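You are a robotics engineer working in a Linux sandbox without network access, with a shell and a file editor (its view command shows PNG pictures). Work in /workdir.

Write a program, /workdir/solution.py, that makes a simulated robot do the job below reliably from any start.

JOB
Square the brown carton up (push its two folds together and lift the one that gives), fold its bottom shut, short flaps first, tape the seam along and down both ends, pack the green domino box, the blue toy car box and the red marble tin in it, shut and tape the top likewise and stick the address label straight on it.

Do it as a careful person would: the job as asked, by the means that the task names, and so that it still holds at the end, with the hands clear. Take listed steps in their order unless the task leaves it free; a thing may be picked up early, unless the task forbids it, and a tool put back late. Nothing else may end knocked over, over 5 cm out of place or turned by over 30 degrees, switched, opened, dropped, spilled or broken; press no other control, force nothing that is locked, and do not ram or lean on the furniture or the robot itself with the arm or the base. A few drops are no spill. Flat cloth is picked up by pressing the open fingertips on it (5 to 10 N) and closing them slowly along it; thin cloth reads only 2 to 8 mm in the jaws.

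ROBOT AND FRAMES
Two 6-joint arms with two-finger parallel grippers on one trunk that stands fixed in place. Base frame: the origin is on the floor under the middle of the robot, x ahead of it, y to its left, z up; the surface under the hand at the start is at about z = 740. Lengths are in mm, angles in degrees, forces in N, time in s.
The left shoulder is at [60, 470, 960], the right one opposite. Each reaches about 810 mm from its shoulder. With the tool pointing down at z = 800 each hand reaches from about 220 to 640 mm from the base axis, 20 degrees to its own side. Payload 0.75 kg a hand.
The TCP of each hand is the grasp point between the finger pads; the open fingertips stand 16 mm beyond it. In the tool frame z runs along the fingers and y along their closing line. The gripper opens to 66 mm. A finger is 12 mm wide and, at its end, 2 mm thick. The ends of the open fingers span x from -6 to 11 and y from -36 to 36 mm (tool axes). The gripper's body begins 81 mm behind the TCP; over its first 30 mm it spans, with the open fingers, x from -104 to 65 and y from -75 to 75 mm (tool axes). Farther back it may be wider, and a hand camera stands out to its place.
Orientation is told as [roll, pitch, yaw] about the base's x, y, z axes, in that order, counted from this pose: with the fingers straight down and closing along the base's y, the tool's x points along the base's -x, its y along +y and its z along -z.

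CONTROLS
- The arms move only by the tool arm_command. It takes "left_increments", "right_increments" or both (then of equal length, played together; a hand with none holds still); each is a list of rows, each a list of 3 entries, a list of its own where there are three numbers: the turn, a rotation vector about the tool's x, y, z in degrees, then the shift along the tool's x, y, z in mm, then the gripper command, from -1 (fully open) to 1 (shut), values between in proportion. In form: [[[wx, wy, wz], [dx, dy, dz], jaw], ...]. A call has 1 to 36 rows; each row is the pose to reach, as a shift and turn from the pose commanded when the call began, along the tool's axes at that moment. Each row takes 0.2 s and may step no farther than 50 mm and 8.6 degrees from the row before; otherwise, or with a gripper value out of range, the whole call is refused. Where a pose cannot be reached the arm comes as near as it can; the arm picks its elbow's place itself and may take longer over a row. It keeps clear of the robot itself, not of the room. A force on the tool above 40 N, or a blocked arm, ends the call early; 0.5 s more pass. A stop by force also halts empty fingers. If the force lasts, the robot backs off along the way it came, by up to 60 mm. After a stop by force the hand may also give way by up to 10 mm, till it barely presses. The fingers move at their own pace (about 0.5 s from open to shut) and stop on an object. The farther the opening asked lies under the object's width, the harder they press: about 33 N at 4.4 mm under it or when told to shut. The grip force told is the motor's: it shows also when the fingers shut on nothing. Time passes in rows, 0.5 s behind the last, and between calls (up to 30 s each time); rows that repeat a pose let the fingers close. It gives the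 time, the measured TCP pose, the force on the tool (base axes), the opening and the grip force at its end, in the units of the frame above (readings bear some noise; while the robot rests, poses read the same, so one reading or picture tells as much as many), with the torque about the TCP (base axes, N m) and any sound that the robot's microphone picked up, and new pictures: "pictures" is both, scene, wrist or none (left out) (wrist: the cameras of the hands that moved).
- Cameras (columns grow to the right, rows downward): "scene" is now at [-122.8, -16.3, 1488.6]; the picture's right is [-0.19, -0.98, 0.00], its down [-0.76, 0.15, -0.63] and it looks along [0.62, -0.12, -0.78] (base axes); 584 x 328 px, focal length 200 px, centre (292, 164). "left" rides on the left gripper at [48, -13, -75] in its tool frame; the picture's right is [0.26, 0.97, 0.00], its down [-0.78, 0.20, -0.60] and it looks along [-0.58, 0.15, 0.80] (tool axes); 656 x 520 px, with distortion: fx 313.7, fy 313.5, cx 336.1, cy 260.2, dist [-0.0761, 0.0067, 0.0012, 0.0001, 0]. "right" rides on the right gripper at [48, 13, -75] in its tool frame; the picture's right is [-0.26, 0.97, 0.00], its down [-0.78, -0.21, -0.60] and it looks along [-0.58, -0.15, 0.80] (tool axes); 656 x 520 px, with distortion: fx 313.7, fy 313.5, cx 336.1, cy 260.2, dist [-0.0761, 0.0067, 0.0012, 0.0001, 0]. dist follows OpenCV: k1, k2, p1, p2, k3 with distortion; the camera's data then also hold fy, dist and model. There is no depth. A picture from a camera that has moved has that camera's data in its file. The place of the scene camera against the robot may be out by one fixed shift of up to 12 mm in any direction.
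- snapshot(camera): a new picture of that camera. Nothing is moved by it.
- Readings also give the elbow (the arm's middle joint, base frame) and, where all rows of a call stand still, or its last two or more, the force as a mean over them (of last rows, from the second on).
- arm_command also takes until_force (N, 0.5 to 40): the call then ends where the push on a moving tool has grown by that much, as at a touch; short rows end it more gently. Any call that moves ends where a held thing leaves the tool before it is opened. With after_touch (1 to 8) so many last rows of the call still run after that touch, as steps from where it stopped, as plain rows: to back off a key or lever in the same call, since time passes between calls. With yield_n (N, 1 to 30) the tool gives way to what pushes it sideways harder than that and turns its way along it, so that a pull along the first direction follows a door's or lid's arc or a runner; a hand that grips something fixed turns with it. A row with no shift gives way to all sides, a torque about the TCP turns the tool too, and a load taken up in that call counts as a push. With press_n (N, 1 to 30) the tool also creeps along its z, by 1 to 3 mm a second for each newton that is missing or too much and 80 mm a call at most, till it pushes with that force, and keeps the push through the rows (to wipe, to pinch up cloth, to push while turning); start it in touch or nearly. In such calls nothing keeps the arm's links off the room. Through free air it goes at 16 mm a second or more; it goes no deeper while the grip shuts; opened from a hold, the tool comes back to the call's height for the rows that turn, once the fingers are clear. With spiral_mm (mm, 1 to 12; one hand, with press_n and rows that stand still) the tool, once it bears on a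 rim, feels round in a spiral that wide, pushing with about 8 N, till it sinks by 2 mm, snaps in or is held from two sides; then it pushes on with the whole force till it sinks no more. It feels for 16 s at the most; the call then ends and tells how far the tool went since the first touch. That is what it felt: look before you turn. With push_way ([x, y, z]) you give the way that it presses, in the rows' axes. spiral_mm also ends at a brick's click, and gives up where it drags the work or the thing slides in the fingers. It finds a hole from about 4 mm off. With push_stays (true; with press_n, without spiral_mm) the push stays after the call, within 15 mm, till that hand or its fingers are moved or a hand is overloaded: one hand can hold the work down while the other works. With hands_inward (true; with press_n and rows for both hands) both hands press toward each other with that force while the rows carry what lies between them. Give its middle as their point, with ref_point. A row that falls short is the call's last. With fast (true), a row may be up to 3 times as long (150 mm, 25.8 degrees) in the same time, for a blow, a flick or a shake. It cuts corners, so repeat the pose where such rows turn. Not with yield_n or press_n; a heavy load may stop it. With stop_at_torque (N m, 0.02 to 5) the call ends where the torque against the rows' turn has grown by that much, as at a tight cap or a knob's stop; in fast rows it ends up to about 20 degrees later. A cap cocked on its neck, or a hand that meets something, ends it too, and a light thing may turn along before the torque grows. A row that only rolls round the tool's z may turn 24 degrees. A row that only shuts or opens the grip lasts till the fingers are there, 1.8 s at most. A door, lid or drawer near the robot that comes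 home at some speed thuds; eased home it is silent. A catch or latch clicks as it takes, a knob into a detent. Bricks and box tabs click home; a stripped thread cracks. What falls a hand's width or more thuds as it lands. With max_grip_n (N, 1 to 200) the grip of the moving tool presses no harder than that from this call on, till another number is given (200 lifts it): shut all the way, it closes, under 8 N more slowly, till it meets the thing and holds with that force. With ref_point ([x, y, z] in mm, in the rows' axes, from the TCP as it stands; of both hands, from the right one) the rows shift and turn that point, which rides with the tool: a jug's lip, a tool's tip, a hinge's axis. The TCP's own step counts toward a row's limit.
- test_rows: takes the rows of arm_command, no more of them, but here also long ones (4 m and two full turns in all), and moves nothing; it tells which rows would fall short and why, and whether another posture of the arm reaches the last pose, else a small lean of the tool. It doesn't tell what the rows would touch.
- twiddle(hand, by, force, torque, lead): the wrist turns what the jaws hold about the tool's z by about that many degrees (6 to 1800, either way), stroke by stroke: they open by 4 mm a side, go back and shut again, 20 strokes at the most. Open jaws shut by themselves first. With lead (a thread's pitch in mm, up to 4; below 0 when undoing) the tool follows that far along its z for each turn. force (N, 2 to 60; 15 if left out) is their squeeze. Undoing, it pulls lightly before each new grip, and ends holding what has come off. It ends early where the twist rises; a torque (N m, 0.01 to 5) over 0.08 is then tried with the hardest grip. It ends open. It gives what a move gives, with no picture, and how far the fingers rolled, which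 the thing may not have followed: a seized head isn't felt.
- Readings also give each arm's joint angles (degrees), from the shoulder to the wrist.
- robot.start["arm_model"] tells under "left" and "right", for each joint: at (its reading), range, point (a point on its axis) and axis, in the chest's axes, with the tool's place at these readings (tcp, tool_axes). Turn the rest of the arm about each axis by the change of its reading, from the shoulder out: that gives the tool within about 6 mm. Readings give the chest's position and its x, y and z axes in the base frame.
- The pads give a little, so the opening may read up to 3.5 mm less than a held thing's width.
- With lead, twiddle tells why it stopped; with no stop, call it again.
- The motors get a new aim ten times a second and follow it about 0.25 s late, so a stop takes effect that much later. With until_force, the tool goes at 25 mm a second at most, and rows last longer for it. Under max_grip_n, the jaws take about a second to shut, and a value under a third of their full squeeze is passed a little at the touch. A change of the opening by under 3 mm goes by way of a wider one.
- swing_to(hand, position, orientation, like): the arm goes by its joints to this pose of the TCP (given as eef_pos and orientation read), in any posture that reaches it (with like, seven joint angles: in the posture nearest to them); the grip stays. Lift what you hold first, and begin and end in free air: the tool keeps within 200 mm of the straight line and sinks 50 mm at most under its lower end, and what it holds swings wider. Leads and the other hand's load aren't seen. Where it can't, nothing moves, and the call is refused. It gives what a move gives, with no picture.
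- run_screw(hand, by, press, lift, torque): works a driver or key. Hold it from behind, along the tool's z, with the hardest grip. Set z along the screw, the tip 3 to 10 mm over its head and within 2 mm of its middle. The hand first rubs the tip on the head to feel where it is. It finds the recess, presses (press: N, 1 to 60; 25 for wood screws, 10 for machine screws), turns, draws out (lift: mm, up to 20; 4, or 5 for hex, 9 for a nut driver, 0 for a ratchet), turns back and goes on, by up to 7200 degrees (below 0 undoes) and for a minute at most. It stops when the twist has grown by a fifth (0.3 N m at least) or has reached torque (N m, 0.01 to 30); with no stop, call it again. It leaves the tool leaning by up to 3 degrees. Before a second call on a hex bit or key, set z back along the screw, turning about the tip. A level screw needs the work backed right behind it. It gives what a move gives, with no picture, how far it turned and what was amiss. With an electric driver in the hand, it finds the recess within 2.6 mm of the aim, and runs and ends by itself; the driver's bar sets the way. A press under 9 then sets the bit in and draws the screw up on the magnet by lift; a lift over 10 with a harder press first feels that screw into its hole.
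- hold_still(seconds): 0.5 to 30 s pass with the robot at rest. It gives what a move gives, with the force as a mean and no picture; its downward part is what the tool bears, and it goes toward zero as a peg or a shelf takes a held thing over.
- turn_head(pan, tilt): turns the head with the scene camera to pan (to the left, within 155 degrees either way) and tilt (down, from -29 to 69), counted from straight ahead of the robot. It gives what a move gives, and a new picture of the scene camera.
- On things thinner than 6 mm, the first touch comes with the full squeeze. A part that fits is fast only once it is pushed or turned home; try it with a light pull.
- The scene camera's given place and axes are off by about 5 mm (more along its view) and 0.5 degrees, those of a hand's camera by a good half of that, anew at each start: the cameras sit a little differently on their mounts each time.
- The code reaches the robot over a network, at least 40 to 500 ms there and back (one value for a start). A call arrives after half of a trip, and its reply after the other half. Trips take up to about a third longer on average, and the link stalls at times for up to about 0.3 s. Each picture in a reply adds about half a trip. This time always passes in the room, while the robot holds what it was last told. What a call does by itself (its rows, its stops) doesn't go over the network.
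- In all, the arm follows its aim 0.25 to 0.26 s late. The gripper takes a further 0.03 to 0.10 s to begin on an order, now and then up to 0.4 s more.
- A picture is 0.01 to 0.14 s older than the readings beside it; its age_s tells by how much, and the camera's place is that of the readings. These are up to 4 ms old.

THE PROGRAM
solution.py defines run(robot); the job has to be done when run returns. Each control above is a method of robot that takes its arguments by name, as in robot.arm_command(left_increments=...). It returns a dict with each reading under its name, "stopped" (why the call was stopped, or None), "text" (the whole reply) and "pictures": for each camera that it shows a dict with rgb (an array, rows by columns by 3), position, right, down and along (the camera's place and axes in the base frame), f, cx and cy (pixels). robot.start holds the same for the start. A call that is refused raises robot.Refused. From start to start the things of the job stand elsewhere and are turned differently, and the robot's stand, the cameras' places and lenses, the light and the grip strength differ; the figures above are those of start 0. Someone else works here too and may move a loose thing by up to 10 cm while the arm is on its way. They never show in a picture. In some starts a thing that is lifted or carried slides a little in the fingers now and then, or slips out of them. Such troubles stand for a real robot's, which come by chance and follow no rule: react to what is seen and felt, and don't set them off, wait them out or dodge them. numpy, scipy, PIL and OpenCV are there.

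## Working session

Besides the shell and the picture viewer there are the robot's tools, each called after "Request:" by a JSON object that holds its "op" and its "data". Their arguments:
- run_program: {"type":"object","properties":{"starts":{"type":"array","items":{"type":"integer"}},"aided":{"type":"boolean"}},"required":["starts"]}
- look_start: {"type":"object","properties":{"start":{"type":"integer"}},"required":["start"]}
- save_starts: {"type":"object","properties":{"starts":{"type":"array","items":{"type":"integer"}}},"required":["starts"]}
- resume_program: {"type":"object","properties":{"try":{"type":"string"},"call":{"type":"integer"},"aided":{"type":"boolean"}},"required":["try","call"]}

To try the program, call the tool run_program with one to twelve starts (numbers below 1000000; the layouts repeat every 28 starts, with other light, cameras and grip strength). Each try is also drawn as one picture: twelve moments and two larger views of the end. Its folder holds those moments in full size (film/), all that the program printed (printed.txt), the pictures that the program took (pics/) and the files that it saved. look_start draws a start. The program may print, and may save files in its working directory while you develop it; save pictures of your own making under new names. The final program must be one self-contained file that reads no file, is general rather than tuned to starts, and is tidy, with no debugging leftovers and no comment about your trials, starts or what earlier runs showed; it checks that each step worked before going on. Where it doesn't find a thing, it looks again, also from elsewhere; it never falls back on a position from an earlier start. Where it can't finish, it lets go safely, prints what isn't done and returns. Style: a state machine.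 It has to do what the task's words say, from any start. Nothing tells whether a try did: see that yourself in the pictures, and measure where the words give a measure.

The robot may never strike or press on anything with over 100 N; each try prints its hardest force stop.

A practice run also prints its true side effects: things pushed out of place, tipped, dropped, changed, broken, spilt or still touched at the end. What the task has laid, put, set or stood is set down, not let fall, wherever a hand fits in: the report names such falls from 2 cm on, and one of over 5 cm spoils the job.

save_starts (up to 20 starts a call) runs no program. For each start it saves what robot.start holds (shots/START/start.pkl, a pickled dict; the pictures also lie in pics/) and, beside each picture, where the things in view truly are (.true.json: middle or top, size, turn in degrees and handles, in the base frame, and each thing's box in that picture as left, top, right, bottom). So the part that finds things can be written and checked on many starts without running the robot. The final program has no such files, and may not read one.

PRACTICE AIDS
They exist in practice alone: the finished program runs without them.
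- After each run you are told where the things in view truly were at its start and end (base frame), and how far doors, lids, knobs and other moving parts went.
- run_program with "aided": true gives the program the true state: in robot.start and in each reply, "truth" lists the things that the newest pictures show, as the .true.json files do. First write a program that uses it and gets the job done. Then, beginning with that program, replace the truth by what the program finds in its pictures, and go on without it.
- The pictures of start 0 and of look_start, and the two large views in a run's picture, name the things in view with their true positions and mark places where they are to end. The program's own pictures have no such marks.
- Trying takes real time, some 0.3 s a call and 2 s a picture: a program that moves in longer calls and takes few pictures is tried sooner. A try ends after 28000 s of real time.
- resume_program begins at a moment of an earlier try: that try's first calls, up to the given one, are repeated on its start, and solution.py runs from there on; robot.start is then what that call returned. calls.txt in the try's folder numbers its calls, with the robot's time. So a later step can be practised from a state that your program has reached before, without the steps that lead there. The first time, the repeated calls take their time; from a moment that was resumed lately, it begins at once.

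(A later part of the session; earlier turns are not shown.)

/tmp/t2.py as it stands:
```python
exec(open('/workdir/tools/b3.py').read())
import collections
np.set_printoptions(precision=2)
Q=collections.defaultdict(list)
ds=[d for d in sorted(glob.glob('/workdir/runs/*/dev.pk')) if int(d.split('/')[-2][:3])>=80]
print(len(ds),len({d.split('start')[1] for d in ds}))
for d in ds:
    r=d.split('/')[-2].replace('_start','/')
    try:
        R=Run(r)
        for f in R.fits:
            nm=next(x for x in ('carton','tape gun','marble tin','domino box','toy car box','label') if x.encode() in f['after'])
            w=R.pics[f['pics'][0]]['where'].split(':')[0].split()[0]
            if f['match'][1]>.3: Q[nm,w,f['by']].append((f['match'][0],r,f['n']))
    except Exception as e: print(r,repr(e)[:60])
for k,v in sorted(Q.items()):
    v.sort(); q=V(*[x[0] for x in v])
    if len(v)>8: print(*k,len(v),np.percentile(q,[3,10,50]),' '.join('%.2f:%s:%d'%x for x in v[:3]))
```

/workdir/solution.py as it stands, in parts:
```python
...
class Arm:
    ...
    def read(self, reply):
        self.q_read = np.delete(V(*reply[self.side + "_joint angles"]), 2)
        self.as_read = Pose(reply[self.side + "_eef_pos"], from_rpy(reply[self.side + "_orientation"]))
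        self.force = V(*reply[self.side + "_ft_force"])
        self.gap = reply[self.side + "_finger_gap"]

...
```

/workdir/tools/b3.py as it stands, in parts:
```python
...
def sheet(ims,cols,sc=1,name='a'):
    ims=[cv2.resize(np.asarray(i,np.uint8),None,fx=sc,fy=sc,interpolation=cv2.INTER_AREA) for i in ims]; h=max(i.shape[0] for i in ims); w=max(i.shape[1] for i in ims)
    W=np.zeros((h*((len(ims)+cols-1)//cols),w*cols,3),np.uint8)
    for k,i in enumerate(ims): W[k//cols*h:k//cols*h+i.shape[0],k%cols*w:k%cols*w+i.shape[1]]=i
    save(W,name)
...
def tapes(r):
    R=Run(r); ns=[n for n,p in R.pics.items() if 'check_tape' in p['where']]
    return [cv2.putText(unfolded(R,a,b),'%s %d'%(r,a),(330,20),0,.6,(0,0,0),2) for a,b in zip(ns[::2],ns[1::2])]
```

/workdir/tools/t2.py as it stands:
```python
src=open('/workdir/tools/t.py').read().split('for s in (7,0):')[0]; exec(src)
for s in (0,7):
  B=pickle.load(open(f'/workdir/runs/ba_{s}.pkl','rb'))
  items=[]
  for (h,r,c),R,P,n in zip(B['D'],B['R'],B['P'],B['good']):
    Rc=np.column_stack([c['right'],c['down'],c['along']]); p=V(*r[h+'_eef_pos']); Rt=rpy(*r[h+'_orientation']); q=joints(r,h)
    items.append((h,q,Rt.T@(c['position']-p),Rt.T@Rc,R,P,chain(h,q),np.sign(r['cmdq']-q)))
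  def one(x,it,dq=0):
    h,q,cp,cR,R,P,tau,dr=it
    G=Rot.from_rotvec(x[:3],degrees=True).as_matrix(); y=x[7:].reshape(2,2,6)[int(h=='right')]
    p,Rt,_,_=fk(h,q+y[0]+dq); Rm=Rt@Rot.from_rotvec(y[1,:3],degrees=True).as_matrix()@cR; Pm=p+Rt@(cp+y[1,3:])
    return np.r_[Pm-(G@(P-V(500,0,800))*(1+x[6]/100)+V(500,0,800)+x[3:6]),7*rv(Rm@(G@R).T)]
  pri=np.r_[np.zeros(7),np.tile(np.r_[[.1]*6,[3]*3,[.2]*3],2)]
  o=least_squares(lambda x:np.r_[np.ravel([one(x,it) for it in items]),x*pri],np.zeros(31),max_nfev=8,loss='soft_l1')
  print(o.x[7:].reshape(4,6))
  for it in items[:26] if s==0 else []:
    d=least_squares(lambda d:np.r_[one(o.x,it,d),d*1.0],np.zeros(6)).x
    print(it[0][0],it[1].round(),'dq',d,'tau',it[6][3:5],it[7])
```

Request:
{"op": "run_program", "data": {"starts": [161,1116,1035,1126,1080,1128,1082,1131,1127,1050,1003,1046]}}

```text
start 161: the program ran to its end; ended at 1134 s after 495 calls; force stops 0; side effects: none; picture: runs/113_start161/film.png
truly, at the start (base frame, mm): brown carton middle [505.0, -45.0, 742.0], turned -90.0 degrees; green domino box middle [450.0, 150.0, 758.0], turned -3.0 degrees; brown carton inside top [460.0, -45.0, 828.0], turned -90.0 degrees; blue toy car box middle [546.0, 323.0, 760.0], turned -94.0 degrees; red marble tin middle [410.0, -420.0, 766.0], turned -90.0 degrees; address label middle [623.0, 190.0, 815.0], turned -90.0 degrees; brown carton back bottom flap middle [411.0, -215.0, 752.0], turned to 0.0 degrees (shut 90.0, open 0.0); brown carton front bottom flap middle [411.0, -45.0, 742.0], turned to 0.0 degrees (shut 90.0, open 0.0); brown carton left bottom flap middle [415.0, -10.0, 749.0], turned to 0.0 degrees (shut 90.0, open 0.0); brown carton back wall middle [505.0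, -215.0, 752.0], turned to 178.0 degrees (shut 90.0, open 0.0); brown carton left wall middle [505.0, -10.0, 749.0], turned to 2.0 degrees (shut 90.0, open 0.0); brown carton back top flap middle [599.0, -215.0, 752.0], turned to 0.0 degrees (shut 90.0, open 0.0); brown carton left top flap middle [595.0, -10.0, 749.0], turned to 0.0 degrees (shut 90.0, open 0.0); brown carton front top flap middle [599.0, -45.0, 742.0], turned to 0.0 degrees (shut 90.0, open 0.0); label feeder middle [656.0, 190.0, 777.0], turned -90.0 degrees
truly, at the end (base frame, mm): brown carton middle [347.0, -147.0, 792.0], turned 139.0 degrees; address label middle [381.0, -101.0, 846.0], turned -130.0 degrees; red tape gun middle [580.0, -464.0, 769.0], turned 11.0 degrees; brown carton left top flap middle [462.0, -133.0, 838.0], turned to 91.7 degrees (shut 90.0, open 0.0); brown carton left wall middle [495.0, -161.0, 792.0], turned to 89.2 degrees (shut 90.0, open 0.0); brown carton front top flap middle [375.0, -115.0, 843.0], turned to 90.2 degrees (shut 90.0, open 0.0)
truly, parts that move: brown carton back bottom flap turns from 90 (shut) to 0 (open) degrees: 0 at the start, 0 to 90.6 on the way, 90 at the end; brown carton front bottom flap turns from 90 (shut) to 0 (open) degrees: 0 at the start, 0 to 90.7 on the way, 90.3 at the end; brown carton left bottom flap turns from 90 (shut) to 0 (open) degrees: 0 at the start, 0 to 148.3 on the way, 89.8 at the end; brown carton back wall turns from 90 (shut) to 0 (open) degrees: 178 at the start, 45 to 178 on the way, 90.8 at the end; brown carton left wall turns from 90 (shut) to 0 (open) degrees: 2 at the start, 2 to 135 on the way, 89.2 at the end; brown carton back top flap turns from 90 (shut) to 0 (open) degrees: 0 at the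 start, -5.4 to 90.3 on the way, 90 at the end; brown carton left top flap turns from 90 (shut) to 0 (open) degrees: 0 at the start, 0 to 161.9 on the way, 91.7 at the end; brown carton front top flap turns from 90 (shut) to 0 (open) degrees: 0 at the start, -0.8 to 90.4 on the way, 90.2 at the end

start 1116: the program ran to its end; ended at 1119 s after 513 calls; force stops 0; side effects: none; picture: runs/113_start1116/film.png
truly, at the start (base frame, mm): brown carton middle [410.0, -173.0, 742.0], turned -78.0 degrees; green domino box middle [337.0, 189.0, 758.0], turned 91.0 degrees; brown carton inside top [366.0, -182.0, 828.0], turned -78.0 degrees; blue toy car box middle [245.0, 227.0, 760.0], turned -74.0 degrees; red marble tin middle [249.0, -373.0, 766.0], turned -83.0 degrees; address label middle [481.0, 166.0, 815.0], turned -106.0 degrees; label feeder middle [513.0, 156.0, 777.0], turned -106.0 degrees; brown carton front bottom flap middle [318.0, -192.0, 742.0], turned to 0.0 degrees (shut 90.0, open 0.0); brown carton left bottom flap middle [315.0, -157.0, 749.0], turned to 0.0 degrees (shut 90.0, open 0.0); brown carton back bottom flap middle [352.0, -358.0, 752.0], turned to 0.0 degrees (shut 90.0, open 0.0); brown carton left wall middle [403.0, -139.0, 749.0], turned to 2.0 degrees (shut 90.0, open 0.0); brown carton back wall middle [444.0, -340.0, 752.0], turned to 178.0 degrees (shut 90.0, open 0.0); brown carton left top flap middle [491.0, -121.0, 749.0], turned to 0.0 degrees (shut 90.0, open 0.0); brown carton front top flap middle [502.0, -154.0, 742.0], turned to 0.0 degrees (shut 90.0, open 0.0); brown carton back top flap middle [536.0, -321.0, 752.0], turned to 0.0 degrees (shut 90.0, open 0.0); red tape gun middle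 [509.0, -516.0, 769.0], turned -8.0 degrees
truly, at the end (base frame, mm): brown carton middle [333.0, -145.0, 792.0], turned 138.0 degrees; address label middle [369.0, -99.0, 845.0], turned -131.0 degrees; red tape gun middle [516.0, -508.0, 769.0], turned -1.0 degrees; brown carton left top flap middle [448.0, -131.0, 839.0], turned to 90.0 degrees (shut 90.0, open 0.0); brown carton left wall middle [481.0, -159.0, 792.0], turned to 88.9 degrees (shut 90.0, open 0.0); brown carton front top flap middle [362.0, -112.0, 843.0], turned to 90.2 degrees (shut 90.0, open 0.0); label feeder middle [513.0, 156.0, 777.0], turned -106.0 degrees
truly, parts that move: brown carton front bottom flap turns from 90 (shut) to 0 (open) degrees: 0 at the start, 0 to 90.6 on the way, 90.2 at the end; brown carton left bottom flap turns from 90 (shut) to 0 (open) degrees: 0 at the start, 0 to 152.9 on the way, 89.8 at the end; brown carton back bottom flap turns from 90 (shut) to 0 (open) degrees: 0 at the start, 0 to 90.4 on the way, 90 at the end; brown carton left wall turns from 90 (shut) to 0 (open) degrees: 2 at the start, 2 to 135 on the way, 88.9 at the end; brown carton back wall turns from 90 (shut) to 0 (open) degrees: 178 at the start, 45 to 178 on the way, 91.1 at the end; brown carton left top flap turns from 90 (shut) to 0 (open) degrees: 0 at the start, 0 to 159.2 on the way, 90 at the end; brown carton front top flap turns from 90 (shut) to 0 (open) degrees: 0 at the start, -0.5 to 90.3 on the way, 90.2 at the end; brown carton back top flap turns from 90 (shut) to 0 (open) degrees: 0 at the start, -3.2 to 90.3 on the way, 90 at the end

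start 1035: the program ran to its end; ended at 1157 s after 558 calls; force stops 0; side effects: none; picture: runs/113_start1035/film.png
truly, at the start (base frame, mm): green domino box middle [513.0, 105.0, 758.0], turned -180.0 degrees; brown carton inside top [454.0, -112.0, 828.0], turned -92.0 degrees; blue toy car box middle [533.0, 242.0, 760.0], turned 91.0 degrees; red marble tin middle [353.0, -465.0, 766.0], turned -23.0 degrees; address label middle [623.0, 140.0, 815.0], turned -90.0 degrees; brown carton back bottom flap middle [399.0, -280.0, 752.0], turned to 0.0 degrees (shut 90.0, open 0.0); brown carton back wall middle [492.0, -283.0, 752.0], turned to 178.0 degrees (shut 90.0, open 0.0); brown carton front bottom flap middle [405.0, -110.0, 742.0], turned to 0.0 degrees (shut 90.0, open 0.0); brown carton left bottom flap middle [410.0, -75.0, 749.0], turned to 0.0 degrees (shut 90.0, open 0.0); brown carton back top flap middle [586.0, -287.0, 752.0], turned to 0.0 degrees (shut 90.0, open 0.0); brown carton left wall middle [500.0, -78.0, 749.0], turned to 2.0 degrees (shut 90.0, open 0.0); brown carton front top flap middle [592.0, -117.0, 742.0], turned to 0.0 degrees (shut 90.0, open 0.0); brown carton left top flap middle [590.0, -82.0, 749.0], turned to 0.0 degrees (shut 90.0, open 0.0); red tape gun middle [569.0, -516.0, 769.0], turned 10.0 degrees
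truly, at the end (base frame, mm): brown carton middle [352.0, -146.0, 792.0], turned 139.0 degrees; address label middle [385.0, -101.0, 845.0], turned -131.0 degrees; red tape gun middle [571.0, -519.0, 769.0], turned 9.0 degrees; brown carton left top flap middle [467.0, -131.0, 839.0], turned to 90.0 degrees (shut 90.0, open 0.0); brown carton left wall middle [500.0, -159.0, 792.0], turned to 89.0 degrees (shut 90.0, open 0.0); brown carton front top flap middle [380.0, -113.0, 843.0], turned to 90.2 degrees (shut 90.0, open 0.0)
truly, parts that move: brown carton back bottom flap turns from 90 (shut) to 0 (open) degrees: 0 at the start, 0 to 90.7 on the way, 90 at the end; brown carton back wall turns from 90 (shut) to 0 (open) degrees: 178 at the start, 45 to 178 on the way, 91 at the end; brown carton front bottom flap turns from 90 (shut) to 0 (open) degrees: 0 at the start, 0 to 90.9 on the way, 90.3 at the end; brown carton left bottom flap turns from 90 (shut) to 0 (open) degrees: 0 at the start, 0 to 164.6 on the way, 89.8 at the end; brown carton back top flap turns from 90 (shut) to 0 (open) degrees: 0 at the start, -3.6 to 90.3 on the way, 90.1 at the end; brown carton left wall turns from 90 (shut) to 0 (open) degrees: 2 at the start, 2 to 135 on the way, 89 at the end; brown carton front top flap turns from 90 (shut) to 0 (open) degrees: 0 at the start, 0 to 90.3 on the way, 90.2 at the end; brown carton left top flap turns from 90 (shut) to 0 (open) degrees: 0 at the start, 0 to 157.7 on the way, 90 at the end

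start 1126: the program ran to its end; ended at 1304 s after 521 calls; force stops 0; side effects: none; picture: runs/113_start1126/film.png
truly, at the start (base frame, mm): brown carton middle [505.0, -45.0, 742.0], turned -90.0 degrees; green domino box middle [533.0, 184.0, 758.0], turned 86.0 degrees; brown carton inside top [460.0, -45.0, 828.0], turned -90.0 degrees; blue toy car box middle [426.0, 251.0, 760.0], turned 177.0 degrees; red marble tin middle [410.0, -420.0, 766.0], turned -90.0 degrees; address label middle [623.0, 190.0, 815.0], turned -90.0 degrees; brown carton back bottom flap middle [411.0, -215.0, 752.0], turned to 0.0 degrees (shut 90.0, open 0.0); brown carton back wall middle [505.0, -215.0, 752.0], turned to 178.0 degrees (shut 90.0, open 0.0); brown carton back top flap middle [599.0, -215.0, 752.0], turned to 0.0 degrees (shut 90.0, open 0.0); brown carton front bottom flap middle [411.0, -45.0, 742.0], turned to 0.0 degrees (shut 90.0, open 0.0); brown carton left bottom flap middle [415.0, -10.0, 749.0], turned to 0.0 degrees (shut 90.0, open 0.0); brown carton left wall middle [505.0, -10.0, 749.0], turned to 2.0 degrees (shut 90.0, open 0.0); red tape gun middle [569.0, -466.0, 769.0], turned 10.0 degrees; brown carton left top flap middle [595.0, -10.0, 749.0], turned to 0.0 degrees (shut 90.0, open 0.0); label feeder middle [656.0, 190.0, 777.0], turned -90.0 degrees
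truly, at the end (base frame, mm): brown carton middle [348.0, -145.0, 792.0], turned 139.0 degrees; address label middle [383.0, -99.0, 845.0], turned -131.0 degrees; red tape gun middle [575.0, -462.0, 769.0], turned 11.0 degrees; brown carton left top flap middle [463.0, -131.0, 837.0], turned to 93.0 degrees (shut 90.0, open 0.0); brown carton left wall middle [496.0, -159.0, 792.0], turned to 89.0 degrees (shut 90.0, open 0.0); brown carton front top flap middle [376.0, -113.0, 843.0], turned to 90.2 degrees (shut 90.0, open 0.0)
truly, parts that move: brown carton back bottom flap turns from 90 (shut) to 0 (open) degrees: 0 at the start, 0 to 90.6 on the way, 90 at the end; brown carton back wall turns from 90 (shut) to 0 (open) degrees: 178 at the start, 45 to 178 on the way, 91 at the end; brown carton back top flap turns from 90 (shut) to 0 (open) degrees: 0 at the start, -2.6 to 90.3 on the way, 90 at the end; brown carton front bottom flap turns from 90 (shut) to 0 (open) degrees: 0 at the start, 0 to 90.9 on the way, 90.2 at the end; brown carton left bottom flap turns from 90 (shut) to 0 (open) degrees: 0 at the start, 0 to 158.6 on the way, 89.8 at the end; brown carton left wall turns from 90 (shut) to 0 (open) degrees: 2 at the start, 2 to 135 on the way, 89 at the end; brown carton left top flap turns from 90 (shut) to 0 (open) degrees: 0 at the start, -0.5 to 161.9 on the way, 93 at the end; brown carton front top flap turns from 90 (shut) to 0 (open) degrees: 0 at the start, -1.4 to 90.4 on the way, 90.2 at the end

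start 1080: the program ran to its end; ended at 1297 s after 519 calls; force stops 0; side effects: none; picture: runs/113_start1080/film.png
truly, at the start (base frame, mm): green domino box middle [483.0, 148.0, 758.0], turned -149.0 degrees; brown carton inside top [460.0, -45.0, 828.0], turned -90.0 degrees; blue toy car box middle [445.0, 292.0, 760.0], turned 25.0 degrees; red marble tin middle [356.0, -436.0, 766.0], turned 28.0 degrees; address label middle [623.0, 190.0, 815.0], turned -90.0 degrees; brown carton back bottom flap middle [411.0, -215.0, 752.0], turned to 0.0 degrees (shut 90.0, open 0.0); brown carton front bottom flap middle [411.0, -45.0, 742.0], turned to 0.0 degrees (shut 90.0, open 0.0); brown carton left bottom flap middle [415.0, -10.0, 749.0], turned to 0.0 degrees (shut 90.0, open 0.0); brown carton back wall middle [505.0, -215.0, 752.0], turned to 178.0 degrees (shut 90.0, open 0.0); brown carton left wall middle [505.0, -10.0, 749.0], turned to 2.0 degrees (shut 90.0, open 0.0); brown carton back top flap middle [599.0, -215.0, 752.0], turned to 0.0 degrees (shut 90.0, open 0.0)
truly, at the end (base frame, mm): brown carton middle [349.0, -145.0, 792.0], turned 139.0 degrees; address label middle [383.0, -100.0, 845.0], turned -131.0 degrees; red tape gun middle [573.0, -465.0, 769.0], turned 11.0 degrees; brown carton left top flap middle [464.0, -131.0, 836.0], turned to 94.2 degrees (shut 90.0, open 0.0); brown carton left wall middle [497.0, -158.0, 792.0], turned to 89.3 degrees (shut 90.0, open 0.0); brown carton front top flap middle [377.0, -113.0, 843.0], turned to 90.2 degrees (shut 90.0, open 0.0)
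truly, parts that move: brown carton back bottom flap turns from 90 (shut) to 0 (open) degrees: 0 at the start, 0 to 90.7 on the way, 90 at the end; brown carton front bottom flap turns from 90 (shut) to 0 (open) degrees: 0 at the start, 0 to 90.9 on the way, 90.3 at the end; brown carton left bottom flap turns from 90 (shut) to 0 (open) degrees: 0 at the start, 0 to 158 on the way, 89.8 at the end; brown carton back wall turns from 90 (shut) to 0 (open) degrees: 178 at the start, 45 to 178 on the way, 90.7 at the end; brown carton left wall turns from 90 (shut) to 0 (open) degrees: 2 at the start, 2 to 135 on the way, 89.3 at the end; brown carton back top flap turns from 90 (shut) to 0 (open) degrees: 0 at the start, -2.9 to 90.3 on the way, 90 at the end; brown carton left top flap turns from 90 (shut) to 0 (open) degrees: 0 at the start, 0 to 160.1 on the way, 94.2 at the end; brown carton front top flap turns from 90 (shut) to 0 (open) degrees: 0 at the start, 0 to 90.6 on the way, 90.2 at the end

start 1128: the program ran to its end; ended at 1092 s after 483 calls; force stops 0; side effects: none; picture: runs/113_start1128/film.png
truly, at the start (base frame, mm): brown carton middle [384.0, -123.0, 742.0], turned -91.0 degrees; green domino box middle [378.0, 278.0, 758.0], turned -40.0 degrees; brown carton inside top [339.0, -123.0, 828.0], turned -91.0 degrees; blue toy car box middle [327.0, 170.0, 760.0], turned -7.0 degrees; red marble tin middle [260.0, -470.0, 766.0], turned -90.0 degrees; address label middle [473.0, 140.0, 815.0], turned -90.0 degrees; brown carton back wall middle [382.0, -293.0, 752.0], turned to 178.0 degrees (shut 90.0, open 0.0); label feeder middle [506.0, 140.0, 777.0], turned -90.0 degrees; brown carton back top flap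 middle [476.0, -294.0, 752.0], turned to 0.0 degrees (shut 90.0, open 0.0); brown carton back bottom flap middle [289.0, -292.0, 752.0], turned to 0.0 degrees (shut 90.0, open 0.0); brown carton left bottom flap middle [294.0, -87.0, 749.0], turned to 0.0 degrees (shut 90.0, open 0.0); red tape gun middle [419.0, -516.0, 769.0], turned 10.0 degrees; brown carton left wall middle [384.0, -88.0, 749.0], turned to 2.0 degrees (shut 90.0, open 0.0); brown carton front top flap middle [478.0, -124.0, 742.0], turned to 0.0 degrees (shut 90.0, open 0.0); brown carton left top flap middle [474.0, -89.0, 749.0], turned to 0.0 degrees (shut 90.0, open 0.0); brown carton front bottom flap middle [290.0, -123.0, 742.0], turned to 0.0 degrees (shut 90.0, open 0.0)
truly, at the end (base frame, mm): brown carton middle [330.0, -144.0, 792.0], turned 139.0 degrees; address label middle [367.0, -97.0, 845.0], turned -130.0 degrees; red tape gun middle [428.0, -511.0, 769.0], turned 16.0 degrees; brown carton left top flap middle [445.0, -130.0, 838.0], turned to 90.9 degrees (shut 90.0, open 0.0); brown carton left wall middle [478.0, -158.0, 792.0], turned to 89.2 degrees (shut 90.0, open 0.0); brown carton front top flap middle [358.0, -111.0, 843.0], turned to 90.3 degrees (shut 90.0, open 0.0); label feeder middle [506.0, 140.0, 777.0], turned -90.0 degrees
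truly, parts that move: brown carton back wall turns from 90 (shut) to 0 (open) degrees: 178 at the start, 45 to 178 on the way, 90.8 at the end; brown carton back top flap turns from 90 (shut) to 0 (open) degrees: 0 at the start, -2.9 to 90.3 on the way, 90 at the end; brown carton back bottom flap turns from 90 (shut) to 0 (open) degrees: 0 at the start, 0 to 90.7 on the way, 90 at the end; brown carton left bottom flap turns from 90 (shut) to 0 (open) degrees: 0 at the start, 0 to 157 on the way, 89.8 at the end; brown carton left wall turns from 90 (shut) to 0 (open) degrees: 2 at the start, 2 to 135 on the way, 89.2 at the end; brown carton front top flap turns from 90 (shut) to 0 (open) degrees: 0 at the start, 0 to 90.4 on the way, 90.3 at the end; brown carton left top flap turns from 90 (shut) to 0 (open) degrees: 0 at the start, 0 to 161.1 on the way, 90.9 at the end; brown carton front bottom flap turns from 90 (shut) to 0 (open) degrees: 0 at the start, 0 to 90.9 on the way, 90.3 at the end

start 1082: the program ran to its end; ended at 1374 s after 595 calls; force stops 0; side effects: none; picture: runs/113_start1082/film.png
truly, at the start (base frame, mm): brown carton middle [505.0, -45.0, 742.0], turned -90.0 degrees; green domino box middle [450.0, 150.0, 758.0], turned -3.0 degrees; brown carton inside top [460.0, -45.0, 828.0], turned -90.0 degrees; blue toy car box middle [414.0, 320.0, 760.0], turned 101.0 degrees; red marble tin middle [410.0, -420.0, 766.0], turned -90.0 degrees; address label middle [623.0, 190.0, 815.0], turned -90.0 degrees; brown carton front bottom flap middle [411.0, -45.0, 742.0], turned to 0.0 degrees (shut 90.0, open 0.0); brown carton back bottom flap middle [411.0, -215.0, 752.0], turned to 0.0 degrees (shut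 90.0, open 0.0); brown carton left bottom flap middle [415.0, -10.0, 749.0], turned to 0.0 degrees (shut 90.0, open 0.0); brown carton back wall middle [505.0, -215.0, 752.0], turned to 178.0 degrees (shut 90.0, open 0.0); brown carton left wall middle [505.0, -10.0, 749.0], turned to 2.0 degrees (shut 90.0, open 0.0); label feeder middle [656.0, 190.0, 777.0], turned -90.0 degrees; brown carton front top flap middle [599.0, -45.0, 742.0], turned to 0.0 degrees (shut 90.0, open 0.0); brown carton left top flap middle [595.0, -10.0, 749.0], turned to 0.0 degrees (shut 90.0, open 0.0); brown carton back top flap middle [599.0, -215.0, 752.0], turned to 0.0 degrees (shut 90.0, open 0.0)
truly, at the end (base frame, mm): brown carton middle [360.0, -149.0, 792.0], turned 139.0 degrees; address label middle [392.0, -100.0, 845.0], turned -130.0 degrees; red tape gun middle [573.0, -467.0, 769.0], turned 10.0 degrees; brown carton left top flap middle [473.0, -134.0, 838.0], turned to 91.5 degrees (shut 90.0, open 0.0); brown carton left wall middle [506.0, -160.0, 792.0], turned to 87.8 degrees (shut 90.0, open 0.0); brown carton front top flap middle [388.0, -116.0, 843.0], turned to 90.2 degrees (shut 90.0, open 0.0)
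truly, parts that move: brown carton front bottom flap turns from 90 (shut) to 0 (open) degrees: 0 at the start, 0 to 90.5 on the way, 90.1 at the end; brown carton back bottom flap turns from 90 (shut) to 0 (open) degrees: 0 at the start, 0 to 90.4 on the way, 90 at the end; brown carton left bottom flap turns from 90 (shut) to 0 (open) degrees: 0 at the start, 0 to 152.3 on the way, 89.8 at the end; brown carton back wall turns from 90 (shut) to 0 (open) degrees: 178 at the start, 45 to 178 on the way, 92.2 at the end; brown carton left wall turns from 90 (shut) to 0 (open) degrees: 2 at the start, 2 to 135 on the way, 87.8 at the end; brown carton front top flap turns from 90 (shut) to 0 (open) degrees: 0 at the start, -0.8 to 90.3 on the way, 90.2 at the end; brown carton left top flap turns from 90 (shut) to 0 (open) degrees: 0 at the start, 0 to 160.8 on the way, 91.5 at the end; brown carton back top flap turns from 90 (shut) to 0 (open) degrees: 0 at the start, -3.8 to 90.3 on the way, 90 at the end

start 1131: the program ran to its end; ended at 1136 s after 486 calls; force stops 0; side effects: none; picture: runs/113_start1131/film.png
truly, at the start (base frame, mm): brown carton middle [475.0, -65.0, 742.0], turned -98.0 degrees; green domino box middle [436.0, 138.0, 758.0], turned -165.0 degrees; brown carton inside top [431.0, -59.0, 828.0], turned -98.0 degrees; blue toy car box middle [494.0, 324.0, 760.0], turned -104.0 degrees; red marble tin middle [336.0, -406.0, 766.0], turned -92.0 degrees; address label middle [598.0, 230.0, 815.0], turned -113.0 degrees; brown carton left bottom flap middle [392.0, -17.0, 749.0], turned to 0.0 degrees (shut 90.0, open 0.0); brown carton left wall middle [480.0, -31.0, 749.0], turned to 2.0 degrees (shut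 90.0, open 0.0); brown carton front bottom flap middle [383.0, -52.0, 742.0], turned to 0.0 degrees (shut 90.0, open 0.0); label feeder middle [629.0, 217.0, 777.0], turned -113.0 degrees; brown carton left top flap middle [569.0, -44.0, 749.0], turned to 0.0 degrees (shut 90.0, open 0.0); brown carton back bottom flap middle [358.0, -220.0, 752.0], turned to 0.0 degrees (shut 90.0, open 0.0); brown carton front top flap middle [568.0, -79.0, 742.0], turned to 0.0 degrees (shut 90.0, open 0.0); brown carton back wall middle [451.0, -233.0, 752.0], turned to 178.0 degrees (shut 90.0, open 0.0); brown carton back top flap middle [543.0, -247.0, 752.0], turned to 0.0 degrees (shut 90.0, open 0.0)
truly, at the end (base frame, mm): brown carton middle [329.0, -146.0, 792.0], turned 138.0 degrees; address label middle [363.0, -100.0, 845.0], turned -132.0 degrees; red tape gun middle [569.0, -497.0, 769.0], turned 8.0 degrees; brown carton left top flap middle [444.0, -133.0, 838.0], turned to 92.0 degrees (shut 90.0, open 0.0); brown carton left wall middle [477.0, -160.0, 792.0], turned to 88.5 degrees (shut 90.0, open 0.0); label feeder middle [629.0, 217.0, 777.0], turned -113.0 degrees; brown carton front top flap middle [358.0, -114.0, 843.0], turned to 90.2 degrees (shut 90.0, open 0.0)
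truly, parts that move: brown carton left bottom flap turns from 90 (shut) to 0 (open) degrees: 0 at the start, 0 to 158.7 on the way, 89.8 at the end; brown carton left wall turns from 90 (shut) to 0 (open) degrees: 2 at the start, 2 to 135 on the way, 88.5 at the end; brown carton front bottom flap turns from 90 (shut) to 0 (open) degrees: 0 at the start, 0 to 90.7 on the way, 90 at the end; brown carton left top flap turns from 90 (shut) to 0 (open) degrees: 0 at the start, 0 to 160.8 on the way, 92 at the end; brown carton back bottom flap turns from 90 (shut) to 0 (open) degrees: 0 at the start, 0 to 90.6 on the way, 90 at the end; brown carton front top flap turns from 90 (shut) to 0 (open) degrees: 0 at the start, -0.4 to 90.4 on the way, 90.2 at the end; brown carton back wall turns from 90 (shut) to 0 (open) degrees: 178 at the start, 45 to 178 on the way, 91.5 at the end; brown carton back top flap turns from 90 (shut) to 0 (open) degrees: 0 at the start, -2.9 to 90.3 on the way, 90 at the end

start 1127: the program ran to its end; ended at 1103 s after 492 calls; force stops 0; side effects: none; picture: runs/113_start1127/film.png
truly, at the start (base frame, mm): brown carton middle [426.0, -65.0, 742.0], turned -90.0 degrees; green domino box middle [370.0, 183.0, 758.0], turned 28.0 degrees; brown carton inside top [381.0, -65.0, 828.0], turned -90.0 degrees; blue toy car box middle [471.0, 357.0, 760.0], turned -71.0 degrees; red marble tin middle [294.0, -446.0, 766.0], turned -81.0 degrees; address label middle [579.0, 170.0, 815.0], turned -119.0 degrees; brown carton back bottom flap middle [332.0, -234.0, 752.0], turned to 0.0 degrees (shut 90.0, open 0.0); brown carton back wall middle [425.0, -235.0, 752.0], turned to 178.0 degrees (shut 90.0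, open 0.0); brown carton front bottom flap middle [332.0, -65.0, 742.0], turned to 0.0 degrees (shut 90.0, open 0.0); brown carton back top flap middle [519.0, -235.0, 752.0], turned to 0.0 degrees (shut 90.0, open 0.0); brown carton left bottom flap middle [336.0, -29.0, 749.0], turned to 0.0 degrees (shut 90.0, open 0.0); brown carton left wall middle [426.0, -30.0, 749.0], turned to 2.0 degrees (shut 90.0, open 0.0); brown carton front top flap middle [520.0, -65.0, 742.0], turned to 0.0 degrees (shut 90.0, open 0.0); brown carton left top flap middle [516.0, -30.0, 749.0], turned to 0.0 degrees (shut 90.0, open 0.0); red tape gun middle [521.0, -446.0, 769.0], turned -10.0 degrees; label feeder middle [607.0, 154.0, 777.0], turned -119.0 degrees
truly, at the end (base frame, mm): brown carton middle [331.0, -147.0, 792.0], turned 139.0 degrees; address label middle [365.0, -103.0, 845.0], turned -131.0 degrees; red tape gun middle [531.0, -458.0, 769.0], turned -29.0 degrees; brown carton left top flap middle [445.0, -133.0, 837.0], turned to 92.7 degrees (shut 90.0, open 0.0); brown carton left wall middle [479.0, -161.0, 792.0], turned to 88.8 degrees (shut 90.0, open 0.0); brown carton front top flap middle [359.0, -115.0, 843.0], turned to 90.3 degrees (shut 90.0, open 0.0)
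truly, parts that move: brown carton back bottom flap turns from 90 (shut) to 0 (open) degrees: 0 at the start, 0 to 90.6 on the way, 90 at the end; brown carton back wall turns from 90 (shut) to 0 (open) degrees: 178 at the start, 45 to 178 on the way, 91.2 at the end; brown carton front bottom flap turns from 90 (shut) to 0 (open) degrees: 0 at the start, 0 to 90.9 on the way, 90.3 at the end; brown carton back top flap turns from 90 (shut) to 0 (open) degrees: 0 at the start, -3.2 to 90.3 on the way, 90 at the end; brown carton left bottom flap turns from 90 (shut) to 0 (open) degrees: 0 at the start, 0 to 162 on the way, 89.8 at the end; brown carton left wall turns from 90 (shut) to 0 (open) degrees: 2 at the start, 2 to 135 on the way, 88.8 at the end; brown carton front top flap turns from 90 (shut) to 0 (open) degrees: 0 at the start, -0.6 to 90.4 on the way, 90.3 at the end; brown carton left top flap turns from 90 (shut) to 0 (open) degrees: 0 at the start, 0 to 163.2 on the way, 92.7 at the end

start 1050: the program ran to its end; ended at 1224 s after 500 calls; force stops 0; side effects: none; picture: runs/113_start1050/film.png
truly, at the start (base frame, mm): brown carton middle [490.0, -50.0, 742.0], turned -94.0 degrees; green domino box middle [483.0, 123.0, 758.0], turned -5.0 degrees; brown carton inside top [445.0, -47.0, 828.0], turned -94.0 degrees; blue toy car box middle [452.0, 300.0, 760.0], turned 124.0 degrees; red marble tin middle [332.0, -470.0, 766.0], turned 20.0 degrees; address label middle [622.0, 224.0, 815.0], turned -73.0 degrees; brown carton back bottom flap middle [384.0, -212.0, 752.0], turned to 0.0 degrees (shut 90.0, open 0.0); brown carton front bottom flap middle [396.0, -43.0, 742.0], turned to 0.0 degrees (shut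 90.0, open 0.0); brown carton left bottom flap middle [403.0, -8.0, 749.0], turned to 0.0 degrees (shut 90.0, open 0.0); brown carton back wall middle [478.0, -219.0, 752.0], turned to 178.0 degrees (shut 90.0, open 0.0); brown carton left wall middle [492.0, -15.0, 749.0], turned to 2.0 degrees (shut 90.0, open 0.0); brown carton back top flap middle [571.0, -226.0, 752.0], turned to 0.0 degrees (shut 90.0, open 0.0); brown carton front top flap middle [583.0, -57.0, 742.0], turned to 0.0 degrees (shut 90.0, open 0.0); brown carton left top flap middle [582.0, -21.0, 749.0], turned to 0.0 degrees (shut 90.0, open 0.0); label feeder middle [653.0, 234.0, 777.0], turned -73.0 degrees
truly, at the end (base frame, mm): brown carton middle [345.0, -141.0, 792.0], turned 138.0 degrees; address label middle [380.0, -92.0, 845.0], turned -131.0 degrees; red tape gun middle [596.0, -440.0, 769.0], turned 17.0 degrees; brown carton left top flap middle [459.0, -128.0, 837.0], turned to 92.7 degrees (shut 90.0, open 0.0); brown carton left wall middle [492.0, -155.0, 792.0], turned to 88.4 degrees (shut 90.0, open 0.0); brown carton front top flap middle [373.0, -109.0, 843.0], turned to 90.2 degrees (shut 90.0, open 0.0); label feeder middle [653.0, 234.0, 777.0], turned -73.0 degrees
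truly, parts that move: brown carton back bottom flap turns from 90 (shut) to 0 (open) degrees: 0 at the start, 0 to 90.5 on the way, 90 at the end; brown carton front bottom flap turns from 90 (shut) to 0 (open) degrees: 0 at the start, 0 to 90.8 on the way, 90 at the end; brown carton left bottom flap turns from 90 (shut) to 0 (open) degrees: 0 at the start, 0 to 159.7 on the way, 89.8 at the end; brown carton back wall turns from 90 (shut) to 0 (open) degrees: 178 at the start, 45 to 178 on the way, 91.6 at the end; brown carton left wall turns from 90 (shut) to 0 (open) degrees: 2 at the start, 2 to 135 on the way, 88.4 at the end; brown carton back top flap turns from 90 (shut) to 0 (open) degrees: 0 at the start, -2.9 to 90.3 on the way, 90 at the end; brown carton front top flap turns from 90 (shut) to 0 (open) degrees: 0 at the start, -0.2 to 90.4 on the way, 90.2 at the end; brown carton left top flap turns from 90 (shut) to 0 (open) degrees: 0 at the start, 0 to 162.2 on the way, 92.7 at the end

start 1003: the program ran to its end; ended at 1094 s after 509 calls; force stops 0; side effects: none; picture: runs/113_start1003/film.png
truly, at the start (base frame, mm): brown carton middle [456.0, -55.0, 742.0], turned -96.0 degrees; green domino box middle [400.0, 150.0, 758.0], turned -3.0 degrees; brown carton inside top [411.0, -50.0, 828.0], turned -96.0 degrees; blue toy car box middle [379.0, 333.0, 760.0], turned 67.0 degrees; red marble tin middle [360.0, -420.0, 766.0], turned -90.0 degrees; address label middle [573.0, 190.0, 815.0], turned -90.0 degrees; brown carton back bottom flap middle [344.0, -214.0, 752.0], turned to 0.0 degrees (shut 90.0, open 0.0); brown carton back wall middle [437.0, -224.0, 752.0], turned to 178.0 degrees (shut 90.0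, open 0.0); brown carton front bottom flap middle [362.0, -45.0, 742.0], turned to 0.0 degrees (shut 90.0, open 0.0); brown carton back top flap middle [530.0, -234.0, 752.0], turned to 0.0 degrees (shut 90.0, open 0.0); brown carton left bottom flap middle [370.0, -10.0, 749.0], turned to 0.0 degrees (shut 90.0, open 0.0); brown carton left wall middle [459.0, -20.0, 749.0], turned to 2.0 degrees (shut 90.0, open 0.0); brown carton front top flap middle [549.0, -66.0, 742.0], turned to 0.0 degrees (shut 90.0, open 0.0); brown carton left top flap middle [549.0, -30.0, 749.0], turned to 0.0 degrees (shut 90.0, open 0.0); red tape gun middle [519.0, -466.0, 769.0], turned 10.0 degrees; label feeder middle [606.0, 190.0, 777.0], turned -90.0 degrees
truly, at the end (base frame, mm): brown carton middle [324.0, -149.0, 792.0], turned 139.0 degrees; address label middle [356.0, -101.0, 845.0], turned -131.0 degrees; red tape gun middle [522.0, -467.0, 769.0], turned 10.0 degrees; brown carton left top flap middle [438.0, -134.0, 838.0], turned to 91.4 degrees (shut 90.0, open 0.0); brown carton left wall middle [472.0, -161.0, 792.0], turned to 88.8 degrees (shut 90.0, open 0.0); brown carton front top flap middle [352.0, -116.0, 843.0], turned to 90.2 degrees (shut 90.0, open 0.0); label feeder middle [606.0, 190.0, 777.0], turned -90.0 degrees
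truly, parts that move: brown carton back bottom flap turns from 90 (shut) to 0 (open) degrees: 0 at the start, 0 to 90.6 on the way, 90 at the end; brown carton back wall turns from 90 (shut) to 0 (open) degrees: 178 at the start, 45 to 178 on the way, 91.2 at the end; brown carton front bottom flap turns from 90 (shut) to 0 (open) degrees: 0 at the start, 0 to 90.9 on the way, 90.2 at the end; brown carton back top flap turns from 90 (shut) to 0 (open) degrees: 0 at the start, -2.9 to 90.3 on the way, 90.1 at the end; brown carton left bottom flap turns from 90 (shut) to 0 (open) degrees: 0 at the start, 0 to 164.4 on the way, 89.8 at the end; brown carton left wall turns from 90 (shut) to 0 (open) degrees: 2 at the start, 2 to 135 on the way, 88.8 at the end; brown carton front top flap turns from 90 (shut) to 0 (open) degrees: 0 at the start, -0.8 to 90.4 on the way, 90.2 at the end; brown carton left top flap turns from 90 (shut) to 0 (open) degrees: 0 at the start, 0 to 161.9 on the way, 91.4 at the end

start 1046: the program ran to its end; ended at 1099 s after 499 calls; force stops 0; side effects: none; picture: runs/113_start1046/film.png
truly, at the start (base frame, mm): brown carton middle [450.0, -21.0, 742.0], turned -95.0 degrees; green domino box middle [392.0, 210.0, 758.0], turned 27.0 degrees; brown carton inside top [406.0, -18.0, 828.0], turned -95.0 degrees; blue toy car box middle [395.0, 387.0, 760.0], turned -131.0 degrees; red marble tin middle [406.0, -409.0, 766.0], turned -88.0 degrees; address label middle [605.0, 184.0, 815.0], turned -65.0 degrees; brown carton back bottom flap middle [343.0, -183.0, 752.0], turned to 0.0 degrees (shut 90.0, open 0.0); brown carton back wall middle [437.0, -191.0, 752.0], turned to 178.0 degrees (shut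 90.0, open 0.0); brown carton back top flap middle [530.0, -198.0, 752.0], turned to 0.0 degrees (shut 90.0, open 0.0); brown carton front bottom flap middle [356.0, -14.0, 742.0], turned to 0.0 degrees (shut 90.0, open 0.0); brown carton left bottom flap middle [363.0, 21.0, 749.0], turned to 0.0 degrees (shut 90.0, open 0.0); brown carton left wall middle [453.0, 14.0, 749.0], turned to 2.0 degrees (shut 90.0, open 0.0); brown carton front top flap middle [544.0, -29.0, 742.0], turned to 0.0 degrees (shut 90.0, open 0.0); brown carton left top flap middle [542.0, 7.0, 749.0], turned to 0.0 degrees (shut 90.0, open 0.0); label feeder middle [635.0, 198.0, 777.0], turned -65.0 degrees; red tape gun middle [634.0, -414.0, 769.0], turned 16.0 degrees
truly, at the end (base frame, mm): brown carton middle [332.0, -144.0, 792.0], turned 139.0 degrees; address label middle [366.0, -97.0, 845.0], turned -131.0 degrees; red tape gun middle [633.0, -416.0, 769.0], turned 16.0 degrees; brown carton left top flap middle [446.0, -128.0, 839.0], turned to 89.9 degrees (shut 90.0, open 0.0); brown carton left wall middle [480.0, -156.0, 792.0], turned to 88.7 degrees (shut 90.0, open 0.0); brown carton front top flap middle [360.0, -111.0, 843.0], turned to 90.2 degrees (shut 90.0, open 0.0); label feeder middle [635.0, 198.0, 777.0], turned -65.0 degrees
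truly, parts that move: brown carton back bottom flap turns from 90 (shut) to 0 (open) degrees: 0 at the start, 0 to 90.4 on the way, 90 at the end; brown carton back wall turns from 90 (shut) to 0 (open) degrees: 178 at the start, 45 to 178 on the way, 91.3 at the end; brown carton back top flap turns from 90 (shut) to 0 (open) degrees: 0 at the start, -2.8 to 90.3 on the way, 90.1 at the end; brown carton front bottom flap turns from 90 (shut) to 0 (open) degrees: 0 at the start, 0 to 90.5 on the way, 90.2 at the end; brown carton left bottom flap turns from 90 (shut) to 0 (open) degrees: 0 at the start, 0 to 152.3 on the way, 89.8 at the end; brown carton left wall turns from 90 (shut) to 0 (open) degrees: 2 at the start, 2 to 135 on the way, 88.7 at the end; brown carton front top flap turns from 90 (shut) to 0 (open) degrees: 0 at the start, -0.5 to 90.3 on the way, 90.2 at the end; brown carton left top flap turns from 90 (shut) to 0 (open) degrees: 0 at the start, 0 to 158.9 on the way, 89.9 at the end
```

```bash
cd /workdir && tools/sum 113 && cp -r src dev/src_v12 && tools/mk final && cp solution.py dev/final_113.py && sed -i 's/>=80/>=113/' /tmp/t2.py && python3 /tmp/t2.py | cut -c1-130 | awk '{ if ($0 ~ /\] 0\.[0-6]/ || $0 ~ /\] -/) print }'; cat > /tmp/t10.py <<'E'
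exec(open('/workdir/tools/b3.py').read())
ims=[]
for d in sorted(glob.glob('/workdir/runs/113_*')): ims+=tapes(d.split('/')[-1].replace('_start','/'))
sheet(ims,3,.6)
E
python3 /tmp/t10.py; cat runs/103_start164/printed.txt runs/103_start166/printed.txt runs/103_start165/printed.txt | cut -c1-260; grep -n "def square" -A48 src/h_job.py
```

```text
161: lo sq79 up fb fs hs g T182 s19 ct to P247 P279 P311 close_gap ft356 hs g T415 s19 ct L461 cl DONE end495
1003: lo sq83 up fb fs hs g T191 s19 ct to P258 P293 P326 close_gap ft372 hs g T431 s19 ct L477 cl DONE end509
1035: lo sq80 sq113 up fb fs hs g T221 s19 ct to P287 <<pack: stopped in row 4 (left hand): the held thing left the tool; the commanded pose is now the measured one>> REC296 P309 P340 P371 close_gap ft415 hs g T474 s19 ct L522 cl DONE end558
1046: lo sq72 up fb fs hs g T176 s19 ct to P241 (moved domino 246) P279 P311 close_gap ft359 hs g T416 s19 ct L464 cl DONE end499
1050: lo sq83 up fb fs hs g T191 s19 ct to P256 P286 P318 close_gap ft363 hs g T420 s19 ct L466 cl DONE end500
1080: lo sq93 up fb fs hs g T199 s19 ct to P267 P300 P329 close_gap ft372 hs g T434 s18 s19 ct L481 cl DONE end519
1082: lo sq83 up fb fs hs g T194 s19 ct to P260 P291 P322 close_gap ft367 hs g T428 s18 ct L477 cl L514 <<stick_label: the label is not clear to see>> REC529 L536 <<stick_label: the label is not clear to see>> REC551 L558 <<stick_label: the label is not clear to see>> REC573 L580 <<stick_label: the label is not clear to see>> REC595 end595
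1116: lo sq85 up fb fs hs g T188 s19 ct to P255 P287 P328 close_gap ft373 hs g T431 s91 s19 ct L481 cl DONE end513
1126: lo sq83 up fb fs hs g T199 s19 ct to P262 P304 P336 close_gap ft379 hs g T438 s19 ct L485 cl DONE end521
1127: lo sq70 up fb fs hs g T182 s19 ct to P248 P279 P309 close_gap ft350 hs g T411 s19 s20 ct L458 cl DONE end492
1128: lo sq70 up fb fs hs g T176 s19 ct to P240 P270 P301 close_gap ft343 hs g T402 s19 ct L448 cl DONE end483
1131: lo sq72 up fb fs hs g T179 s19 ct to P244 P273 P305 close_gap ft348 hs g T406 s19 s20 ct L454 cl DONE end486
built 18:19:24
carton square confirm 13 [0.66 0.68 0.77] 0.65:113/1035:122 0.67:113/1035:97 0.70:113/1080:110
label stick_label confirm 24 [0.11 0.32 0.71] 0.08:113/1082:516 0.12:113/1082:565 0.31:113/1082:560
square: stopped in row 6 (left hand): the force on the tool passed its limit at 40 N (the readings are from after the stop); the commanded pose is now the measured one
square: stopped in row 6 (left hand): the force on the tool passed its limit at 40 N (the readings are from after the stop); the commanded pose is now the measured one
pack: stopped in row 9 (left hand): the held thing left the tool; the commanded pose is now the measured one
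pack: the toy car box could not be picked up
235:    def square(self):
236-        """Raise the fold, and bend the tube on so far that it springs back to square."""
237-        left, right, start, along = self.left, self.right, self.carton.angles[0], self.carton.pose.R[:, 0]
238-
239-        def bend(first, last, push):
240-            arc = [hands(angle)[right] for angle in np.linspace(first, last, 7)[1:]]
241-            self.move({right: arc}, step=9, push={right: push})
242-
243-        hands = self.lift_fold(start, 88, 20, 20)
244-        if not self.confirm(self.carton, [self.picture()], on_table(15, 8, 15)) or self.carton.angles[0] < 74:
245-            self.let_fold_down(hands, 88, start)
246-            raise Trouble("the fold does not rise")
247-        self.press({left: NO_PUSH})
248-        self.bear_down(right, 13)
249-        self.move({left: [left.goal.shifted(0, 0, -20), left.goal.shifted(0, 0, -110) + 40 * UP]}, step=12)
250-        self.park(left)
251-        most = 137 + 3 * self.attempt
252-        for back in (92, 86):
253-            bend(90, 110, -along - 8 * UP)
254-            bend(110, most, -5 * UP)
255-            bend(most, back, -3 * UP)
256-        self.move({right: [hands(86, 6, 15)[right], hands(86, 30, 70)[right]]}, step=10, push={right: NO_PUSH})
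257-        self.carton.angles[0] = 86
258-        return "inspect"
259-
260-    # ------------------------------------------------------------ turning the carton between both hands
261-
262-    def carry(self, hands, way):
263-        """Squeeze the carton between the hands, take it along a way of frames and tilts, and let go."""
264-        left, right = self.arms
265-        stages = [hands(*stop) for stop in way]
266-
267-        def beside(stop, away, rise):
268-            return {arm: within_reach(arm.side, pose + rise * UP) for arm, pose in hands(*stop, away).items()}
269-
270-        def squeeze(stage):
271-            inward = 8 * unit(stage[right].p - stage[left].p)
272-            return {left: inward, right: -inward}
273-
274-        self.approach([beside(way[0], 28, 20)] + stages, jaw_for(42))
275-        self.move([beside(way[0], 12, 0), stages[0]], step=6)
276-        self.press(squeeze(stages[0]))
277-        if norm(right.pose.p - left.pose.p) < norm(stages[0][right].p - stages[0][left].p) - 12:
278-            raise Trouble("the carton is not between the hands")
279-        self.move(stages[1], step=7, spin=4)
280-        self.move(stages[2:-1], spin=5, push=squeeze(stages[-1]))
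281-        self.move(stages[-1], step=5)
282-        self.press({left: NO_PUSH, right: NO_PUSH})
283-        self.move([beside(way[-1], 14, 8), beside(way[-1], 34, 60)], step=10)
```

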